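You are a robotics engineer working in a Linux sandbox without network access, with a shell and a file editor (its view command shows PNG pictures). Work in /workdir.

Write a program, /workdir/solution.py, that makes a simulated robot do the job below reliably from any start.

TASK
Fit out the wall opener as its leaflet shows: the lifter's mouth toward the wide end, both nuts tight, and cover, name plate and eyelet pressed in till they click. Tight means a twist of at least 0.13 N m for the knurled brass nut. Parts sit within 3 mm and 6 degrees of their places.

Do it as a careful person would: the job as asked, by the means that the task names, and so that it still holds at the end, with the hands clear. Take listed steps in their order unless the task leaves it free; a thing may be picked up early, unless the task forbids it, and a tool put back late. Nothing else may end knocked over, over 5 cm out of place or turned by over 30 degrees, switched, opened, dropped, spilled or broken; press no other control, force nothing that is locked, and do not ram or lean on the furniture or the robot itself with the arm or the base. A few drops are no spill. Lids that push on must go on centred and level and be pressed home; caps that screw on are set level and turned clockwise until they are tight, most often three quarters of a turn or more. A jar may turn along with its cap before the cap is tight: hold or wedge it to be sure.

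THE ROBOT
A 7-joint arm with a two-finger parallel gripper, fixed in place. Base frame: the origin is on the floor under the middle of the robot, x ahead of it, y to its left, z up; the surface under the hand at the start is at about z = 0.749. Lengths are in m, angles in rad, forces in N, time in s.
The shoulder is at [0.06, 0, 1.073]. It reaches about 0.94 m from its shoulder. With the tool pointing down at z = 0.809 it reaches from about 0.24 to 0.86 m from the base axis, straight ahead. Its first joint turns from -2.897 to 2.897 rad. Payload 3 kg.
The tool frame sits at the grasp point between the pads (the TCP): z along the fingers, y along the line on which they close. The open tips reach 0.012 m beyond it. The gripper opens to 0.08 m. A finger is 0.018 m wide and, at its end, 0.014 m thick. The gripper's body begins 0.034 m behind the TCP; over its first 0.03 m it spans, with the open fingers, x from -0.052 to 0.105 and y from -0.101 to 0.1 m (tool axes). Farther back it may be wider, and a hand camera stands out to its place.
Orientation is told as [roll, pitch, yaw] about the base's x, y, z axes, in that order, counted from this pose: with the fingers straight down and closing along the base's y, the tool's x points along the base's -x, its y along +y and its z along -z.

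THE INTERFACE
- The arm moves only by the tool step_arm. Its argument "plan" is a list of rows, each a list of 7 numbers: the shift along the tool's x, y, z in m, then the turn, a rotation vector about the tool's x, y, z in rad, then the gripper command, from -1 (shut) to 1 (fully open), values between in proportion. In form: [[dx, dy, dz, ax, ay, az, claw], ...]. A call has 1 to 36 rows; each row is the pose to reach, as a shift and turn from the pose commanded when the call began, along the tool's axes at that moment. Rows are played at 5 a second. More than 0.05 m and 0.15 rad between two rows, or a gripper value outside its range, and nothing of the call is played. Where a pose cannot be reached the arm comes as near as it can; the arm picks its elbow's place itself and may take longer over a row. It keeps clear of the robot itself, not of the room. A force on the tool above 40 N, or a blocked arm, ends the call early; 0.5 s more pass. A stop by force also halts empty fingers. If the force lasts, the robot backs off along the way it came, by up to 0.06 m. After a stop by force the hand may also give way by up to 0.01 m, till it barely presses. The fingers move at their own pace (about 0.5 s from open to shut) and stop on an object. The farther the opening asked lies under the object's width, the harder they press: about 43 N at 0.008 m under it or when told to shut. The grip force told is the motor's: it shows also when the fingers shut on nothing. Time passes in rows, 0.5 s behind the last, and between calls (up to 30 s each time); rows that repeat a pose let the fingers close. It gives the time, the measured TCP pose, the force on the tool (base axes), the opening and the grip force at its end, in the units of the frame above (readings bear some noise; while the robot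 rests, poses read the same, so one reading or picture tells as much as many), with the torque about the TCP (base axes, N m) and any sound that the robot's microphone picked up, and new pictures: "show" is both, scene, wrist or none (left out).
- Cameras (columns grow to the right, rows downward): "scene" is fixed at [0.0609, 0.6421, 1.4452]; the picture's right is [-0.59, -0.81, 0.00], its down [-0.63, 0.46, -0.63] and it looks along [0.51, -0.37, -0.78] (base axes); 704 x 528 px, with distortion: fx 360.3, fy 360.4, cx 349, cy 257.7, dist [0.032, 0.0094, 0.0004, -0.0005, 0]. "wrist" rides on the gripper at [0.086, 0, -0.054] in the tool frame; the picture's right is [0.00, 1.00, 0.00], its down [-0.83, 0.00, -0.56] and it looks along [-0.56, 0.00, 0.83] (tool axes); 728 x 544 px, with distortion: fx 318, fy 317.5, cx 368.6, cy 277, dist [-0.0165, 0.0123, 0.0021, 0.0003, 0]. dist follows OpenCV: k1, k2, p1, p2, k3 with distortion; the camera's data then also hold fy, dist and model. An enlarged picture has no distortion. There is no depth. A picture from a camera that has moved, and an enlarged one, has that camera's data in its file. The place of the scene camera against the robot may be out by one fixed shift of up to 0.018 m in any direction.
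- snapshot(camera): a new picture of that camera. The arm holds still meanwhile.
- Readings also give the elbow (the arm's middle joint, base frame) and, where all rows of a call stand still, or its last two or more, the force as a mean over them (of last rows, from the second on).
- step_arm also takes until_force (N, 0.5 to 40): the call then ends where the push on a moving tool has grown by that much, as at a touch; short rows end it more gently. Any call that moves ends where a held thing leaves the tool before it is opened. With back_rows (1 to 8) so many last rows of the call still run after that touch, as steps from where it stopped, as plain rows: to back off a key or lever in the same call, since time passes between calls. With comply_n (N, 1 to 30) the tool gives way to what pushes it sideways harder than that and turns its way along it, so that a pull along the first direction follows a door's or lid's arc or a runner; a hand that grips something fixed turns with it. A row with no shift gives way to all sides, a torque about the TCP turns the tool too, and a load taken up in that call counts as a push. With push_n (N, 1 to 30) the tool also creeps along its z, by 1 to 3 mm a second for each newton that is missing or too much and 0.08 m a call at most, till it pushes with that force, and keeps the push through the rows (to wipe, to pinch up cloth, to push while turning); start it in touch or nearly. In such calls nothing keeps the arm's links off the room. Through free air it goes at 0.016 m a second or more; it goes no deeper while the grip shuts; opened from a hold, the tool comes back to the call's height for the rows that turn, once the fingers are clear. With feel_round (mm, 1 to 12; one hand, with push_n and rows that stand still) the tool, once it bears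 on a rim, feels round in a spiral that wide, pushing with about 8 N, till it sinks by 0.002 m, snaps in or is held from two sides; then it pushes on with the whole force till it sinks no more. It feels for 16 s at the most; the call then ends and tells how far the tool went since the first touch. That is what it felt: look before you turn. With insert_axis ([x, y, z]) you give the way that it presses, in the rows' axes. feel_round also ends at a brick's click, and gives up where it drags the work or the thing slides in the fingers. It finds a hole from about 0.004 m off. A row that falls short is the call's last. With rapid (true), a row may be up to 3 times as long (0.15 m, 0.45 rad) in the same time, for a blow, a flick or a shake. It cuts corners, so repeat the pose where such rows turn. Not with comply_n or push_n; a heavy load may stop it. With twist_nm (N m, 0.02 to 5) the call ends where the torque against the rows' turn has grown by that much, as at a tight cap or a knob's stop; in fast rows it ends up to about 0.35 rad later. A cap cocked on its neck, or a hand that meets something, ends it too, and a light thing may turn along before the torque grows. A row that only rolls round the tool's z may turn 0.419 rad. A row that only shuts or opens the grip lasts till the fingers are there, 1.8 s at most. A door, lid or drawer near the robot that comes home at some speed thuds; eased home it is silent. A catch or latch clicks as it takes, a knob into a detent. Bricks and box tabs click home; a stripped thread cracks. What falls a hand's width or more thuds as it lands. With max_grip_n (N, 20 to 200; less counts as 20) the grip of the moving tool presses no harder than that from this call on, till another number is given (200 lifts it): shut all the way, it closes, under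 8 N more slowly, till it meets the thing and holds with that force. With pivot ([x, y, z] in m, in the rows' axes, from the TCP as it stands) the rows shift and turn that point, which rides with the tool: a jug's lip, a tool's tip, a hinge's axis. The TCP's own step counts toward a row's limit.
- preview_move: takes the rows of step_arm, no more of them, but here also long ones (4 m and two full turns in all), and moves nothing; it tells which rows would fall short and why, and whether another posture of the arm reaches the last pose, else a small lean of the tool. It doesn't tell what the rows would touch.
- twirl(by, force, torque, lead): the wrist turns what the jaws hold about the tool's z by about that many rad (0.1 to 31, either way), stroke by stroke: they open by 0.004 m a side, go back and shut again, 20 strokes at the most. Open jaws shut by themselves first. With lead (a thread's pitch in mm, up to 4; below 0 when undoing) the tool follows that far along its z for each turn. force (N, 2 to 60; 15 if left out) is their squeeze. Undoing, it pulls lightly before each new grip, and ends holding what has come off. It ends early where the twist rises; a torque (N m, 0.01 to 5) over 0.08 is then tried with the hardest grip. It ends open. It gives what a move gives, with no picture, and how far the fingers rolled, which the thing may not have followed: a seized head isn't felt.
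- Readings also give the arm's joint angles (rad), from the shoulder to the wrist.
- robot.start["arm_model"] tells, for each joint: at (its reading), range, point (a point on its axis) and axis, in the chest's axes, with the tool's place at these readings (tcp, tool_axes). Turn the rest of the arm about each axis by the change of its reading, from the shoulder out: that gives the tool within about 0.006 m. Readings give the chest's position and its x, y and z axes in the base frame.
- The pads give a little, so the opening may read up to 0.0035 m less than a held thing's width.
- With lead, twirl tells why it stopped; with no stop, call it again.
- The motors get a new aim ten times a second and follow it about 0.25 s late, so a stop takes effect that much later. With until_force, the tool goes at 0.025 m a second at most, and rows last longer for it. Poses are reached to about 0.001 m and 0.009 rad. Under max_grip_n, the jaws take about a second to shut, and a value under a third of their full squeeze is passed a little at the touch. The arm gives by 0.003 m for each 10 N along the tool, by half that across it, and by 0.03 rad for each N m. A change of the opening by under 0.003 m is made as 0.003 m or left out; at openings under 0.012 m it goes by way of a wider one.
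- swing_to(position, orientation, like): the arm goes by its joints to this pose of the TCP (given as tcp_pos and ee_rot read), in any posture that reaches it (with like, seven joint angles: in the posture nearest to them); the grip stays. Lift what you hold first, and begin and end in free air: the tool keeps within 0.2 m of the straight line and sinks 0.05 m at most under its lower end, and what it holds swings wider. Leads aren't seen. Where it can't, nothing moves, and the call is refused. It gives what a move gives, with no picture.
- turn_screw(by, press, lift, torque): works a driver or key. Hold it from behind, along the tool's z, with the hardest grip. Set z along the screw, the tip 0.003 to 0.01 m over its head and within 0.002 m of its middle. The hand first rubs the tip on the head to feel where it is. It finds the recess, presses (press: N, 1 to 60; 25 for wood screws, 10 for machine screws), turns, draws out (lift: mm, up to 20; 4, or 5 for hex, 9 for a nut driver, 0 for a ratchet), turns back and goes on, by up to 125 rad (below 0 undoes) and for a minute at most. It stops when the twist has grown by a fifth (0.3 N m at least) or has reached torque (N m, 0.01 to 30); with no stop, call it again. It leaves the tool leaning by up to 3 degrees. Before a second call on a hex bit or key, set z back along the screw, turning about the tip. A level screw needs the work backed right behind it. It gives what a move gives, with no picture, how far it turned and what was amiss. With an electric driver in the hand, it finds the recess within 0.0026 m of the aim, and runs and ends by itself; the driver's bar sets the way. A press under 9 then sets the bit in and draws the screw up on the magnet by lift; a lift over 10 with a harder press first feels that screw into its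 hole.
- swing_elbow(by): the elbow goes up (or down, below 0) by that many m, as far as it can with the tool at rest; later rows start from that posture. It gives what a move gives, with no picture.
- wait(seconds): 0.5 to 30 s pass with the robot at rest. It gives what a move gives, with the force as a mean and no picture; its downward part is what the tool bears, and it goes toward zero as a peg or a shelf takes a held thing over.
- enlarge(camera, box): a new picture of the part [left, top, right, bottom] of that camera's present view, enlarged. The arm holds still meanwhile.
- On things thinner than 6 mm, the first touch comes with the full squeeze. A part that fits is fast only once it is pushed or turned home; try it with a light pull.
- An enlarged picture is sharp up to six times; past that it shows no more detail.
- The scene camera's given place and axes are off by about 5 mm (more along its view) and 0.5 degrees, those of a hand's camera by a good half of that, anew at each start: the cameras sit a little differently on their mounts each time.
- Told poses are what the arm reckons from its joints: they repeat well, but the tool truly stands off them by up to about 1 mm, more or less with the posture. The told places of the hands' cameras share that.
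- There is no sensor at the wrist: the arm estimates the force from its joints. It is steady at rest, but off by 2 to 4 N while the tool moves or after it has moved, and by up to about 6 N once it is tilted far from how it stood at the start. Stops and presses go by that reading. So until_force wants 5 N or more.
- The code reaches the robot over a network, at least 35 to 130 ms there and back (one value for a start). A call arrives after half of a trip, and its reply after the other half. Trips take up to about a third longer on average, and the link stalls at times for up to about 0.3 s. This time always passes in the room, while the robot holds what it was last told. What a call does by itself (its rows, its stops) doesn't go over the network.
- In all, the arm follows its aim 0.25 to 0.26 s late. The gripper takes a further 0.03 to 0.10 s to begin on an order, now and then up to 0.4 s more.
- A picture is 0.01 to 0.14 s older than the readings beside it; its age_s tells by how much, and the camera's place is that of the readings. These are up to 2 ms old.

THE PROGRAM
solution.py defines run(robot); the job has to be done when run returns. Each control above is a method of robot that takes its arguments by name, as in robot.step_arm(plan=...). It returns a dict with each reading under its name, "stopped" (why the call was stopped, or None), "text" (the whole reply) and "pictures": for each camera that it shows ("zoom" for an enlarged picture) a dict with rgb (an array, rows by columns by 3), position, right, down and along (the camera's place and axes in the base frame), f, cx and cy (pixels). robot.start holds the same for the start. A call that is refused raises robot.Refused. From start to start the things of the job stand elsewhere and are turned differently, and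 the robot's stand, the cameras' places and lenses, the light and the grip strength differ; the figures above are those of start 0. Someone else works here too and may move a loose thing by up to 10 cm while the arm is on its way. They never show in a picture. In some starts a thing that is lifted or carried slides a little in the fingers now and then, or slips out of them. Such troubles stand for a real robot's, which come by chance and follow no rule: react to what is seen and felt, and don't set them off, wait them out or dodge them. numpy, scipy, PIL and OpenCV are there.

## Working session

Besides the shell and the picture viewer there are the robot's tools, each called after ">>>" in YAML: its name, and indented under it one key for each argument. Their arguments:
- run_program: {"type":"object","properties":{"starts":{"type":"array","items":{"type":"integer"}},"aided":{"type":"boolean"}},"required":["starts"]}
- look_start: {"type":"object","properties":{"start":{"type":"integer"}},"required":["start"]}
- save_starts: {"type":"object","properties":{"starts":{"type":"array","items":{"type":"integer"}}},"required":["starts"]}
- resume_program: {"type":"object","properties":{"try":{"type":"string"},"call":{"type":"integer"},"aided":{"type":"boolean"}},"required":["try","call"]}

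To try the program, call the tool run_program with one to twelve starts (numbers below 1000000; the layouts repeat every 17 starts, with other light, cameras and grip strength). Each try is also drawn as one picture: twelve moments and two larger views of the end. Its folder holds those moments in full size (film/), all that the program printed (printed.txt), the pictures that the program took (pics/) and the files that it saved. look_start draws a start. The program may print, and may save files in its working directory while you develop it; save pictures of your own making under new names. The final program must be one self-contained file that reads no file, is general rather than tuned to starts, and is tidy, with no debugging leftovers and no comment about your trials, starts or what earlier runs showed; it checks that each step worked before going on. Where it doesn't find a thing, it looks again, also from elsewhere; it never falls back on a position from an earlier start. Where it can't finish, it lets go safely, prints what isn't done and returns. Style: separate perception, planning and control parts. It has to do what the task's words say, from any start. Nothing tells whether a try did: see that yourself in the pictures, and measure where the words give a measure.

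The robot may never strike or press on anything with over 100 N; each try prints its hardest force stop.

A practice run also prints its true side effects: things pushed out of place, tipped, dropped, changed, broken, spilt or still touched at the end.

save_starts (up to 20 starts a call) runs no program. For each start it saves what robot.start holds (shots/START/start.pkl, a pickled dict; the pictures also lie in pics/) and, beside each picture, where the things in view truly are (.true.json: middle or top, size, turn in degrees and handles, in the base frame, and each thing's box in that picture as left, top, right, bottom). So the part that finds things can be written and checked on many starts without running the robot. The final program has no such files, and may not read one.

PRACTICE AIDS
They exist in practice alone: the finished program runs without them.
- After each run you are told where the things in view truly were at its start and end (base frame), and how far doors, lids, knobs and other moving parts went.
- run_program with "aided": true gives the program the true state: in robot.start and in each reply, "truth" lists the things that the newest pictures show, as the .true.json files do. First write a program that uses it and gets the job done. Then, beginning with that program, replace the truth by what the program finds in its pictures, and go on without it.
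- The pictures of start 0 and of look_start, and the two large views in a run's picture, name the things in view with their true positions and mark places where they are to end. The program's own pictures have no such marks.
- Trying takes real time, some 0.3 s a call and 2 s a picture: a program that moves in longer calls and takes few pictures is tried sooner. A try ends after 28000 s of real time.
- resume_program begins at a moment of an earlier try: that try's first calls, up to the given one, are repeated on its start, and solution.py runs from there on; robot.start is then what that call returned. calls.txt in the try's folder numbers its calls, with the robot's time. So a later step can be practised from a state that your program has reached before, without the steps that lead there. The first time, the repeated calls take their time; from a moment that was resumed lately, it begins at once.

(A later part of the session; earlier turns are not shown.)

View /workdir/tmp/a.png

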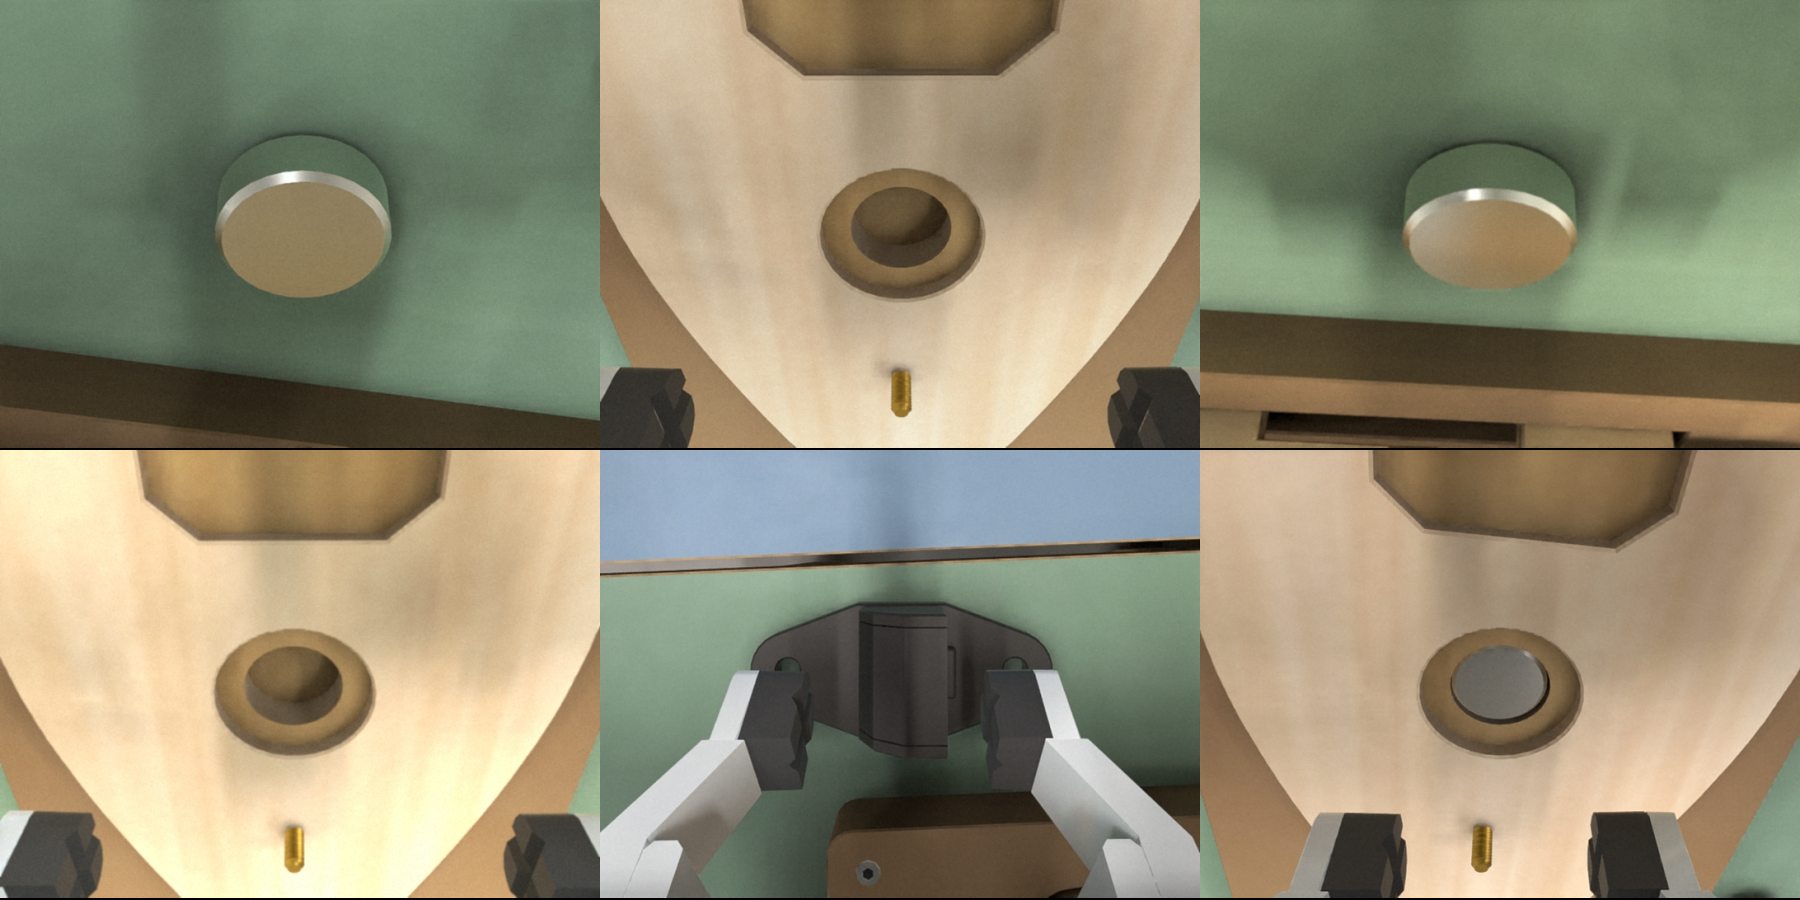

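```bash
cd /workdir && wc -l src/*.py tmp/spy.py && cat build.sh && cat src/a_geometry.py src/b_models.py
```

```text
  180 src/a_geometry.py
  132 src/b_models.py
  180 src/c_view.py
   24 src/d_scan.py
   39 src/e_stereo.py
  149 src/f_parts.py
   45 src/g_eyes.py
  100 src/h_bench.py
  111 src/m_kinematics.py
   71 src/n_terrain.py
  252 src/o_planner.py
  110 src/p_arm.py
  354 src/q_job.py
   32 tmp/spy.py
 1779 total
#!/bin/bash
cd /workdir
cat src/[a-y]_*.py tmp/spy.py > solution.py
python -m py_compile solution.py && python -m pyflakes solution.py 2>/dev/null | head
import contextlib
import functools
import itertools
from dataclasses import dataclass, replace

import cv2
import numpy as np
from scipy.spatial import ConvexHull, cKDTree
from scipy.spatial.transform import Rotation

MM = 1e-3
DEG = np.pi / 180


# ======================================================================================
# Geometry: poses are 4 x 4 matrices
# ======================================================================================

def pose_of(position=(0, 0, 0), yaw=0.0, pitch=0.0, roll=0.0):
    pose = np.eye(4)
    pose[:3, :3] = Rotation.from_euler("xyz", [roll, pitch, yaw]).as_matrix()
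    pose[:3, 3] = position
    return pose


def twist_pose(twist):
    """The pose given by a shift and a rotation vector."""
    pose = np.eye(4)
    pose[:3, :3] = Rotation.from_rotvec(twist[3:6]).as_matrix()
    pose[:3, 3] = twist[:3]
    return pose


def twist_of(pose):
    return np.r_[pose[:3, 3], Rotation.from_matrix(pose[:3, :3]).as_rotvec()]


def inverse(pose):
    result = np.eye(4)
    result[:3, :3] = pose[:3, :3].T
    result[:3, 3] = -pose[:3, :3].T @ pose[:3, 3]
    return result


def apply(pose, points):
    return np.asarray(points) @ pose[:3, :3].T + pose[:3, 3]


def shifted(pose, shift):
    result = pose.copy()
    result[:3, 3] += shift
    return result


def raised(pose, height):
    return shifted(pose, (0, 0, height))


def turned_about(axis, angle, pose):
    """The pose turned about the z of another pose."""
    return axis @ pose_of(yaw=angle) @ inverse(axis) @ pose


def yaw_of(pose):
    return np.arctan2(-pose[0, 1], pose[1, 1])


def tilt_of(pose):
    return np.arccos(np.clip(pose[2, 2], -1, 1))


def wrap(angle):
    return (angle + np.pi) % (2 * np.pi) - np.pi


def unit(vectors):
    return vectors / (np.linalg.norm(vectors, axis=-1, keepdims=True) + 1e-12)


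def flat_distance(a, b):
    return np.linalg.norm(a[:2, 3] - b[:2, 3])


def circle(radius, x=0.0, sides=36):
    angles = np.arange(sides) * 2 * np.pi / sides
    return np.c_[x + radius * np.cos(angles), radius * np.sin(angles)]


def at_height(outline, z):
    return np.c_[outline, np.full(len(outline), z)]


def mirrored(half):
    """The anticlockwise outline whose half at y > 0 is given, from +x to -x."""
    half = np.array(half, float)
    return np.vstack([half, half[::-1] * [1, -1]])


def along_segment(a, b, spacing):
    count = max(1, round(np.linalg.norm(b - a) / spacing))
    return a + ((np.arange(count) + 0.5) / count)[:, None] * (b - a)


class Solid:
    """A convex body, from its corners in mm: face planes and points along its edges."""

    def __init__(self, *corners, crease=30 * DEG, spacing=1.5 * MM):
        hull = ConvexHull(np.vstack(corners) * MM)
        self.corners = hull.points[hull.vertices]
        self.planes = np.unique(hull.equations.round(7), axis=0)
        rows = []
        for face, (simplex, neighbours) in enumerate(zip(hull.simplices, hull.neighbors)):
            for k, other in enumerate(neighbours):
                n1, n2 = hull.equations[face, :3], hull.equations[other, :3]
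                if other > face and n1 @ n2 < 0.9999:
                    a, b = hull.points[np.delete(simplex, k)]
                    rows += [np.r_[p, unit(b - a), n1, n2] for p in along_segment(a, b, spacing)]
        self.points, self.tangents, self.normals1, self.normals2 = np.hsplit(np.array(rows), 4)
        self.sharp = (self.normals1 * self.normals2).sum(1) < np.cos(crease)

    def edges(self, eye):
        """Rows of point, tangent and polarity for the silhouette and the creases facing the eye."""
        front1 = ((eye - self.points) * self.normals1).sum(1) > 0
        front2 = ((eye - self.points) * self.normals2).sum(1) > 0
        seen = (front1 != front2) | (front1 & self.sharp)
        return np.c_[self.points[seen], self.tangents[seen], np.zeros(seen.sum())]

    def hides(self, points, eye, margin):
        """Which of the points lie behind or in this body, grown by the margin."""
        outside = points @ self.planes[:, :3].T + self.planes[:, 3] - margin
        rate = (eye - points) @ self.planes[:, :3].T
        crossing = -outside / np.where(np.abs(rate) < 1e-12, 1e-12, rate)
        enter = np.where(rate < 0, crossing, 0).max(1)
        leave = np.where(rate >= 0, crossing, 1).min(1)
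        return np.maximum(enter, 0) < leave


def line(corners, polarity, spacing=1.5):
    """Edge rows of a line through corners in mm; polarity 1 means darker on its left."""
    corners = np.array(corners, float)
    return np.array([np.r_[point * MM, unit(b - a), polarity] for a, b in zip(corners, corners[1:])
                     for point in along_segment(a, b, spacing)])


def rim(outline, z, polarity, spacing=1.5):
    """Edge rows of a level, anticlockwise outline; polarity 1 means darker inside."""
    return line(at_height(np.vstack([outline, outline[:1]]), z), polarity, spacing)


class Shape:
    """What a thing looks like: convex bodies and the rims on its upper faces."""

    def __init__(self, solids, rims=()):
        self.solids = solids
        self.rims = np.vstack([np.empty((0, 7)), *rims])

    def edges(self, eye):
        rows = [self.rims[self.rims[:, 2] < eye[2]]] + [solid.edges(eye) for solid in self.solids]
        rows = np.vstack(rows)
        return rows[~self.hides(rows[:, :3], eye, -0.1 * MM)]

    def hides(self, points, eye, margin):
        hidden = np.zeros(len(points), bool)
        for solid in self.solids:
            hidden |= solid.hides(points, eye, margin)
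        return hidden


def turned(*profile, x=0.0, **options):
    """A round body from (radius, height) pairs in mm."""
    return Solid(*[at_height(circle(radius, x), z) for radius, z in profile], **options)


def prism(outline, bottom, top, **options):
    return Solid(at_height(outline, bottom), at_height(outline, top), **options)


def block(xs, ys, zs):
    return Solid(np.array(list(itertools.product(xs, ys, zs)), float))


# ======================================================================================
# Models of the kit and the hand (mm). A part's origin is the middle of its underside.
# The plaque's origin lies in its top face, with x toward the wide end.
# ======================================================================================

def inset(outline, width):
    edges = unit(np.roll(outline, -1, 0) - outline)
    after = np.c_[-edges[:, 1], edges[:, 0]]
    before = np.roll(after, 1, 0)
    return outline + width * (after + before) / (1 + (after * before).sum(1))[:, None]


def across_y(profile, half_width):
    """Corners of an (x, z) profile drawn out to both sides along y."""
    profile = np.array(profile, float)
    return np.vstack([np.insert(profile, 1, y, axis=1) for y in (-half_width, half_width)])


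SILHOUETTE_ONLY = np.pi

PLAQUE_OUTLINE = mirrored([
    (140.3, 0.5), (140, 13), (139, 27), (137.4, 36), (134.8, 46), (131.6, 53.2), (126.8, 58.9),
    (120.4, 63.7), (114, 66.6), (105, 69.3), (98, 70.7), (84, 72.2), (75, 72.3), (65, 71.6),
    (53.6, 70), (36.8, 66.4), (21.4, 61.8), (8.8, 57.4), (-17.8, 46.6), (-36.4, 38), (-42, 34.6),
    (-47.8, 29.2), (-55.4, 27.4), (-70, 26), (-84, 24.5), (-93, 23.8), (-101.2, 24.1),
    (-108.6, 28.2), (-115.2, 32.8), (-120.8, 35), (-129.4, 34.8), (-136, 29.4), (-138.8, 23.1),
    (-140, 14), (-140.3, 0.5)]) - [0.3, 0]
PLAQUE_HEIGHT = 28.8 * MM
JIG_OUTLINE, JIG_HEIGHT = mirrored([(161, 91), (-161, 91)]), 18 * MM
POCKET_X, SLOT_X, HOLE_X, STUD_XS, STUD_TOP = 52, 108, -117.1, (0, -72), 14
SLOT_OUTLINE = mirrored([(13.4, 30.4), (-3.8, 30.4), (-13.4, 20.8)]) + [SLOT_X, 0]
PLAQUE = Shape([turned((3, 0), (3, STUD_TOP), x=x, crease=SILHOUETTE_ONLY) for x in STUD_XS],
               [rim(PLAQUE_OUTLINE, -0.5, -1, 4), rim(SLOT_OUTLINE, -0.7, 1),
                rim(circle(20.45, POCKET_X, 72), -0.7, 1), rim(circle(7.35, HOLE_X), -0.5, 1)])

SLAB = Shape([block((-140, 140), (-72, 72), (-20, -0.8))])

PLATE_OUTLINE = mirrored([(13, 30), (-3.7, 30), (-13, 20.7)])
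LIFTER_CORNERS = np.vstack([circle(12.1, 36, 24), circle(12.1, -36, 24),
                            mirrored([(13.5, 21.2), (-13.5, 21.2)])])
LIFTER_OUTLINE = LIFTER_CORNERS[ConvexHull(LIFTER_CORNERS).vertices]
HOOD = [(13, 3), (13, 23.4), (1.9, 23.4), (-7.4, 19), (-12.9, 11.1), (-12.9, 3)]
HOOD_SIDE = [(12.3, 3), (12.3, 22.7), (1.9, 22.7), (-6.9, 18.5), (-12.2, 11.1), (-12.2, 3)]


@dataclass(eq=False)
class Kind:
    """A kind of part. Its colour is the mean and spread of `tints` against the bench."""
    name: str
    shape: Shape
    colour: tuple
    is_round: bool = True

    def __post_init__(self):
        self.corners = np.vstack([solid.corners for solid in self.shape.solids])
        self.radius = np.linalg.norm(self.corners[:, :2], axis=1).max()
        self.height = self.corners[:, 2].max()
        outline = ConvexHull(self.corners[:, :2])
        self.area, self.inner_radius = outline.volume, -outline.equations[:, 2].max()


BRASS = ((0, 0.33, -0.6), (0.9, 0.18, 0.28))
MAGNET = Kind("magnet", Shape([turned((11.4, 0), (12.5, 1.1), (12.5, 8.9), (11.4, 10))]),
              ((0.25, 0.15, 0.13), (0.7, 0.08, 0.12)))
COVER = Kind("cover", Shape([turned((19, 0), (19.9, 1), (19.9, 14), (19.3, 15.4), (18, 16),
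                                    crease=SILHOUETTE_ONLY)]),
             ((-0.55, 0.37, 0.02), (0.35, 0.1, 0.08)))
PLATE = Kind("name plate",
             Shape([Solid(at_height(inset(PLATE_OUTLINE, 0.7), 0), at_height(PLATE_OUTLINE, 0.7),
                          at_height(PLATE_OUTLINE, 13.3), at_height(inset(PLATE_OUTLINE, 0.7), 14))]),
             ((-0.4, -0.17, -0.05), (0.3, 0.1, 0.09)), is_round=False)
EYELET = Kind("eyelet", Shape([turned((7, 0), (7, 8)), turned((12, 8), (12, 16))],
                              [rim(circle(4.4, 0, 24), 16, 1)]), BRASS)
LIFTER = Kind("lifter",
              Shape([prism(LIFTER_OUTLINE, 0, 4.8, crease=SILHOUETTE_ONLY),
                     Solid(across_y(HOOD, 19.3), across_y(HOOD_SIDE, 20), crease=SILHOUETTE_ONLY)],
                    [rim(circle(3.6, x, 16), 4.8, 0) for x in (-36, 36)]),
              ((-0.85, 0.19, 0.11), (0.4, 0.08, 0.09)), is_round=False)
NUT = Kind("nut", Shape([turned((9.5, 0), (10.3, 3), (10.3, 15.2), (7, 16.3), (3, 17))]), BRASS)
KINDS = (MAGNET, COVER, PLATE, EYELET, LIFTER, NUT)
NUT_PITCH = 1 * MM


@dataclass(frozen=True)
class Seat:
    """A part's place on the plaque: the height of its underside as it enters, and at home."""
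    name: str
    kind: Kind
    x: float
    mouth: float
    home: float

    @property
    def clicks(self):
        return self.kind in (COVER, PLATE, EYELET)

    def pose(self, plaque, height):
        return plaque @ pose_of((self.x, 0, height))


LEAFLET = [Seat(name, kind, x * MM, mouth * MM, home * MM) for name, kind, x, mouth, home in (
    ("magnet", MAGNET, POCKET_X, -5, -15),
    ("cover", COVER, POCKET_X, 0, -5),
    ("name plate", PLATE, SLOT_X, 0, -5),
    ("eyelet", EYELET, HOLE_X, 0, -8),
    ("lifter", LIFTER, np.mean(STUD_XS), STUD_TOP, 0),
    ("first nut", NUT, STUD_XS[0], STUD_TOP, 5.7),
    ("second nut", NUT, STUD_XS[1], STUD_TOP, 5.7))]

FULL_OPENING = 80 * MM


def finger_shape(gap):
    """The fingers at an opening, in the hand's frame."""
    solids = []
    for side in (-1, 1):
        inner = side * gap / MM / 2
        solids.append(block((-10, 10), (inner - side, inner + side * 15), (-12.5, 9)))
        solids.append(Solid(np.array([(x, inner + side * y, z) for x in (-12, 12)
                                      for y, z in ((7, 6), (15, 6), (7, 45), (30, 34), (30, 45))], float)))
    return Shape(solids)


# The edges of the fully open fingers that the hand camera sees, in the hand's frame.
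FINGER_MARKS = Shape([], [
    line(np.array(corners) * [1, side, 1], -side * polarity, 0.7) for side in (-1, 1)
    for corners, polarity in (([(-9, 41, -9.2), (-9, 48.3, -9.2)], 1),
                              ([(-9, 49.15, -8), (-9, 49.15, 4.5)], 1),
                              ([(-9, 54, -8), (-9, 54, 4.5)], 0),
                              ([(-7, 48.5, 5.5), (7, 48.5, 5.5)], 1),
                              ([(9, 47.5, 5.5), (9, 41, 5.5)], 1))])
```

```bash
cd /workdir && cat src/q_job.py
```

```text
class Fitter:
    """Carries out the leaflet's steps."""

    STATIONS = [(0.2, -0.11), (0.0, -0.11), (-0.2, -0.11)]
    EYE_HEIGHT, SAFE_HEIGHT, HOVER = 0.38, 0.2, 0.04
    TOUCH, PRESSES = 7, (18, 32)
    ATTEMPTS = 7

    def __init__(self, robot):
        self.arm = Arm(robot)
        self.eyes = Eyes(robot, self.arm)
        self.bench = Bench(robot.start["pictures"]["scene"])
        self.kind = self.grip = self.held = None

    def planner(self, without=None):
        return Planner(self.arm.kinematics, self.bench.terrain(without))

    # ---- Looking around ----

    def travel(self, goal):
        """Take the empty hand to a pose over the top of everything."""
        arm, safe = self.arm, self.bench.table() + self.SAFE_HEIGHT
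        if arm.pose[2, 3] < safe - 5 * MM:
            arm.move(raised(arm.pose, safe - arm.pose[2, 3]), 0.04)
        above = raised(goal, max(0.0, safe - goal[2, 3]))
        if not (arm.swing(above) or arm.move(above)) or not (above[2, 3] == goal[2, 3] or arm.move(goal, 0.04)):
            raise Setback("the arm did not get to its place")

    def overlook(self, point):
        """Put the camera high over a point on the bench."""
        kinematics = self.arm.kinematics
        for pitch, winding in itertools.product((34, 24, 12, 0), (0, 180, 90, -90)):
            hand = pose_of(yaw=kinematics.azimuth(pose_of(point)) + winding * DEG, pitch=pitch * DEG)
            hand[:3, 3] = point - apply(hand @ self.eyes.mount, (0, 0, self.EYE_HEIGHT))
            if kinematics.slack(hand) > 0.03 and kinematics.posture(hand) is not None:
                self.travel(hand)
                if self.arm.opening < FULL_OPENING - MM:
                    self.arm.set_opening(FULL_OPENING)
                return
        raise Setback("no view of that place can be reached")

    def stations(self):
        return [apply(self.bench.plaque, (x, y, -PLAQUE_HEIGHT)) for x, y in self.STATIONS]

    def survey(self, tried):
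        """Measure the plaque, the parts and all that stands near them from three stations."""
        arm, bench, shots = self.arm, self.bench, []
        for station in self.stations():
            self.overlook(station)
            if self.eyes.mount_support < 0.85:
                self.eyes.calibrate()
            centre = arm.aim
            shots.append([self.eyes.snapshot()])
            for bearing in arm.kinematics.azimuth(centre) + np.array([135, -135]) * DEG:
                arm.move(shifted(centre, 0.035 * np.array([np.cos(bearing), np.sin(bearing), 0])))
                shots[-1].append(self.eyes.snapshot())
        for view in sum(shots, []):
            view.pose = view.hand @ self.eyes.mount
        if not bench.measure_plaque([views[0] for views in shots]):
            raise Setback("the plaque is not in sight")
        sightings = [sighting for views in (shots[1], shots[0], shots[2]) for sighting in bench.note_parts(views[0])]
        bench.note_standing(np.vstack([standing_points(views, bench.table()) for views in shots]), sightings)

    def locate(self, kind):
        """Find a loose part of a kind: where it was last seen, and then from all the stations."""
        bench = self.bench
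        known = sorted((other for other in bench.loose if other.kind is kind), key=lambda other: -other.score)
        for point in [other.pose[:3, 3] for other in known[:2]] + self.stations():
            self.overlook(point)
            for sighting in bench.note_parts(self.eyes.snapshot(bench.fitted())):
                found = sighting.kind is kind and self.inspect(sighting, 5 * MM)
                if found:
                    return found
        raise Setback(f"no {kind.name} is in sight")

    def inspect(self, sighting, span):
        kind = sighting.kind
        view = self.eyes.zoom(apply(sighting.pose, (0, 0, kind.height / 2)), kind.radius + span + 8 * MM,
                              self.bench.fitted())
        return self.bench.confirm(view, sighting, span)

    # ---- Taking and carrying ----

    def take(self, seat):
        """Grip the part for a seat; returns its transfer and whether that ends at the seat."""
        arm, bench, kind = self.arm, self.bench, seat.kind
        sighting = self.locate(kind)
        for _ in range(3):
            transfer, direct = self.planner(sighting).next_transfer(seat, bench.plaque, sighting.pose)
            if transfer.grip is None:
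                raise Setback(f"the {kind.name} cannot be reached")
            log('PLAN', seat.name, direct, transfer.grip, round(transfer.cost, 1), 'lean', round(np.arcsin(-transfer.pick[2, 0]) / DEG))  #DEV
            self.travel(raised(transfer.pick, self.HOVER))
            arm.set_opening(transfer.grip.opening)
            planned, sighting = sighting, self.inspect(sighting, 12 * MM)
            if sighting is None:
                raise Setback(f"the {kind.name} is no longer where it was")
            change = sighting.pose @ inverse(planned.pose)
            if flat_distance(sighting.pose, planned.pose) < 5 * MM and abs(yaw_of(change)) < 5 * DEG:
                self.grasp(sighting, transfer.grip, change @ transfer.pick)
                return transfer, direct
        raise Setback(f"the {kind.name} does not stay in its place")

    def grasp(self, sighting, grip, pick):
        arm, kind = self.arm, sighting.kind
        arm.move(raised(pick, kind.height + 3 * MM), 0.01)
        if arm.push(kind.height + 3 * MM, 9):
            raise Setback(f"the fingers met something beside the {kind.name}")
        arm.set_opening(0.0)
        if abs(arm.gap - grip.width + 1.5 * MM) > 3.5 * MM:
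            arm.set_opening(grip.opening)
            raise Setback(f"the fingers did not close on the {kind.name}")
        self.kind, self.grip = kind, grip
        self.held = inverse(raised(pick, arm.pose[2, 3] - pick[2, 3])) @ sighting.pose
        self.bench.loose.remove(sighting)

    def check_hold(self):
        if self.arm.gap < self.grip.width - 6 * MM:
            self.held = None
            self.bench.loose.append(Sighting(self.kind, pose_of((*self.arm.pose[:2, 3], self.bench.table())), 1.0))
            raise Setback(f"the {self.kind.name} slipped out of the fingers")

    def held_height(self):
        """How high the held part's underside is over the plaque's top."""
        return self.bench.height(self.arm.pose @ self.held)

    def carry(self, goal):
        """Lift the held part as little as will do and take it to the hand pose `goal`."""
        arm = self.arm
        load = apply(self.held, np.vstack([solid.points for solid in self.kind.shape.solids]))
        route = self.planner().route(arm.aim, goal, arm.turn_to(goal), self.grip.width, load)
        arrived = arm.play(path(arm.aim, route[0], 0.0, 0.015) + route + path(route[-1], goal, 0.0, 0.015) + [goal])
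        self.check_hold()
        if not arrived:
            raise Setback(f"the arm was stopped while it carried the {self.kind.name}")

    def let_go(self, opening):
        self.arm.relax()
        self.arm.set_opening(opening)
        self.held = None
        self.arm.rise(self.HOVER)

    def set_down(self, drop):
        """Lower the held part by `drop` at most, till it stands, and leave it there."""
        self.arm.push(drop, 6)
        self.check_hold()
        self.bench.loose.append(Sighting(self.kind, pose_of((*(self.arm.pose @ self.held)[:2, 3], self.bench.table()), yaw_of(self.arm.pose @ self.held)), 1.0))
        self.let_go(self.grip.opening)

    def park(self, place):
        """Stand the held part on the bench at the hand pose `place`."""
        self.carry(raised(place, 12 * MM))
        self.set_down(14 * MM)

    def free_hand(self):
        """Put down whatever is held, on a free spot if one can be reached, and lift the hand clear."""
        arm, bench = self.arm, self.bench
        with contextlib.suppress(Setback):
            if self.held is not None:
                place = self.planner().parking(self.kind, bench.plaque, arm.pose, self.held, self.grip.opening)
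                if place is not None:
                    self.park(place)
        with contextlib.suppress(Setback):
            if self.held is not None:
                self.set_down(self.held_height() + PLAQUE_HEIGHT + 2 * MM)
            arm.rise(self.HOVER)

    # ---- Seating ----

    def line_up(self, seat):
        """Bring the held part to hover over its seat, by pictures that show both."""
        arm, bench, kind = self.arm, self.bench, seat.kind
        hover = max(seat.mouth, 0) + Planner.HEADROOM
        for _ in range(5):
            part = arm.pose @ self.held
            view = self.eyes.zoom(apply(part, (0, 0, -6 * MM)), max(55 * MM, kind.radius + 15 * MM), bench.fitted())
            part, support = find_held(view, kind, arm.pose, part)
            view.blockers.append((kind.shape, part))
            if support < 0.25 or not bench.follow_plaque(view):
                raise Setback(f"the {kind.name} and its seat cannot be made out")
            self.held = inverse(arm.pose) @ part
            goal = seat.pose(bench.plaque, hover)
            goal = (pose_of(goal[:3, 3], yaw_of(part)) if kind.is_round else goal) @ inverse(self.held)
            miss = twist_of(inverse(goal) @ arm.pose)
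            near = np.linalg.norm(miss[:3]) < 3.5 * MM and np.abs(miss[3:]).max() < 3 * DEG
            if not near and not self.planner().allows(raised(goal, seat.mouth - hover), self.grip.width):
                raise Setback(f"the {kind.name} has slid too far in the fingers")
            arm.move(goal, 0.01)
            self.check_hold()
            if near:
                return
        raise Setback(f"the {kind.name} does not stay put in the fingers")

    def enter(self, seat):
        """Lower the held part into its seat, feeling round for the way in where it meets the rim."""
        arm, kind = self.arm, seat.kind
        end = seat.mouth - 1.5 * MM if kind is MAGNET else seat.home - 4 * MM
        inside = seat.mouth + (2 if kind is MAGNET else -3) * MM
        for _ in range(3):
            self.line_up(seat)
            clicks = arm.clicks
            arm.push(self.held_height() - end, self.TOUCH)
            log('depth', round(self.held_height() * 1e3, 1), arm.clicks - clicks)  #DEV
            at_rim = inside < self.held_height() < seat.mouth + 2.5 * MM
            felt = at_rim and arm.clicks == clicks and kind is not MAGNET and arm.feel_round(9)
            log('felt', felt, round(self.held_height() * 1e3, 1), arm.clicks - clicks) if at_rim else 0  #DEV
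            self.check_hold()
            if felt or arm.clicks > clicks or self.held_height() < inside:
                return
            arm.rise(max(seat.mouth, 0) + Planner.HEADROOM - self.held_height(), 0.01)
            self.check_hold()
        raise Setback(f"the {seat.name} did not go into its seat")

    def press(self, clicks):
        """Press down, harder each time, till more than so many clicks have been heard."""
        for force in self.PRESSES:
            if self.arm.clicks == clicks:
                self.arm.push(22 * MM, force)
                log('pressed', force, round(self.arm.pose[2, 3] * 1e3, 1), self.arm.clicks - clicks)  #DEV

    def place(self, seat):
        """Fetch a seat's part, by way of a new grip where that is needed, and put it in."""
        arm = self.arm
        for _ in range(3):
            transfer, direct = self.take(seat)
            if direct:
                break
            self.park(transfer.place)
        else:
            raise Setback(f"no grip was found that can seat the {seat.name}")
        hover = max(seat.mouth, 0) + Planner.HEADROOM
        self.carry(raised(transfer.place, hover - self.bench.height(transfer.place @ self.held)))
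        clicks = arm.clicks
        self.enter(seat)
        if seat.clicks:
            self.press(clicks)
        elif seat.kind is LIFTER:
            arm.push(max(0.0, self.held_height()) + 6 * MM, 12)
        elif seat.kind is NUT:
            axis = arm.aim @ self.held
            axis = pose_of(axis[:3, 3])
            arm.turn_about(axis, self.planner().free_turn(arm.aim, axis))
        self.let_go(STROKE_OPENING if seat.kind is NUT else self.grip.opening)

    # ---- Checking and finishing ----

    def examine(self, seat):
        """The pose of the part in the seat under the hand, or None if the seat is empty."""
        bench, kind = self.bench, seat.kind
        middle = seat.pose(bench.plaque, seat.home + kind.height / 2)[:3, 3]
        return bench.find_at(self.eyes.zoom(middle, max(60 * MM, kind.radius + 25 * MM), bench.fitted()), seat)

    def hover_over(self, hand, opening):
        """Take the empty hand to hover over a planned pose."""
        if hand is None:
            raise Setback("the hand cannot get at the seat")
        self.travel(raised(hand, self.HOVER))
        self.arm.set_opening(opening)

    def poke(self, seat):
        """Press the part in a seat down with the tips of the shut fingers."""
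        arm = self.arm
        self.hover_over(self.planner().fingertips_on(seat, self.bench.plaque), 0.0)
        arm.push(self.HOVER + 4 * MM, self.TOUCH)
        if seat.clicks:
            self.press(arm.clicks)
        else:
            arm.feel_round(9)
        arm.rise(self.HOVER)
        arm.set_opening(2 * seat.kind.inner_radius + 20 * MM)

    def tighten(self, seat):
        """Turn the nut on a stud down, stroke by stroke, till its twist stops the hand."""
        arm, bench = self.arm, self.bench
        planned = seat.pose(bench.plaque, seat.home)
        stroke = self.planner().best_stroke(planned)
        self.hover_over(stroke and stroke.start, STROKE_OPENING)
        nut = self.examine(seat)
        if nut is None:
            raise Setback(f"the {seat.name} is not on its stud")
        axis = seat.pose(bench.plaque, seat.home)
        start = axis @ inverse(planned) @ stroke.start
        left = np.clip(bench.height(nut) - seat.home, 0, 7 * MM)
        arm.move(raised(start, left + 16 * MM), 0.01)
        if arm.push(16 * MM, 9):
            raise Setback(f"the fingers met something beside the {seat.name}")
        stops, record = 0, []
        while stops < 3 and left > -3 * NUT_PITCH:
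            if not arm.regrip(raised(start, max(left, 0.0)), axis, STROKE_OPENING) or arm.gap < 15 * MM:
                break
            twist = float(np.clip(0.007 * arm.squeeze, 0.16, 0.25))
            angle = arm.turn_about(axis, stroke.angle, twist_nm=twist)
            left -= NUT_PITCH * angle / (2 * np.pi)
            stops = stops + 1 if "torque" in arm.stopped and left < 1.5 * MM else 0
            record.append(f"{angle / DEG:.0f}{'*' if arm.stopped else ''}")  #DEV
        log('strokes', round(twist, 2), round(left * 1e3, 2), ' '.join(record))  #DEV
        if stops == 3:
            for _ in range(2):
                arm.regrip(start, axis, STROKE_OPENING)
                arm.turn_about(axis, stroke.angle, twist_nm=0.35)
        self.let_go(STROKE_OPENING)
        if stops < 3:
            raise Setback(f"the {seat.name} did not come tight")

    def fit(self, seat, tried):
        """One attempt at a step of the leaflet, going on from what earlier attempts have left."""
        arm, bench = self.arm, self.bench
        clicks, part = arm.clicks, None
        if tried:
            self.hover_over(self.planner().fingertips_on(seat, bench.plaque), FULL_OPENING)
            part = self.examine(seat)
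        if part is None:
            self.place(seat)
            part = self.examine(seat)
        if seat.clicks and arm.clicks > clicks:
            return
        if part is None:
            raise Setback(f"the {seat.name} is not in its seat")
        if seat.kind is NUT:
            self.tighten(seat)
        elif seat.clicks or not bench.is_home(seat, part):
            self.poke(seat)
        else:
            return
        part = self.examine(seat)
        if arm.clicks == clicks and (part is None or not bench.is_home(seat, part)):
            raise Setback(f"the {seat.name} is not all the way home")

    def persist(self, step, *arguments):
        """Try a step till it works, freeing the hand after each setback; tells whether it did."""
        for tried in range(self.ATTEMPTS):
            try:
                step(*arguments, tried)
                return True
            except Setback as setback:
                print(f"Setback: {setback}.")
                self.free_hand()
        return False


def run(robot):
    fitter = Fitter(robot)
    if fitter.persist(fitter.survey):
        for seat in LEAFLET:
            if not fitter.persist(fitter.fit, seat):
                break
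            fitter.bench.seated.append(seat)
    with contextlib.suppress(Setback):
        fitter.overlook(fitter.bench.plaque[:3, 3])
        fitter.eyes.snapshot()  #DEV
    left = [seat.name for seat in LEAFLET if seat not in fitter.bench.seated]
    print(f"Not done: {', '.join(left)}." if left else "The wall opener is fitted out.")
```

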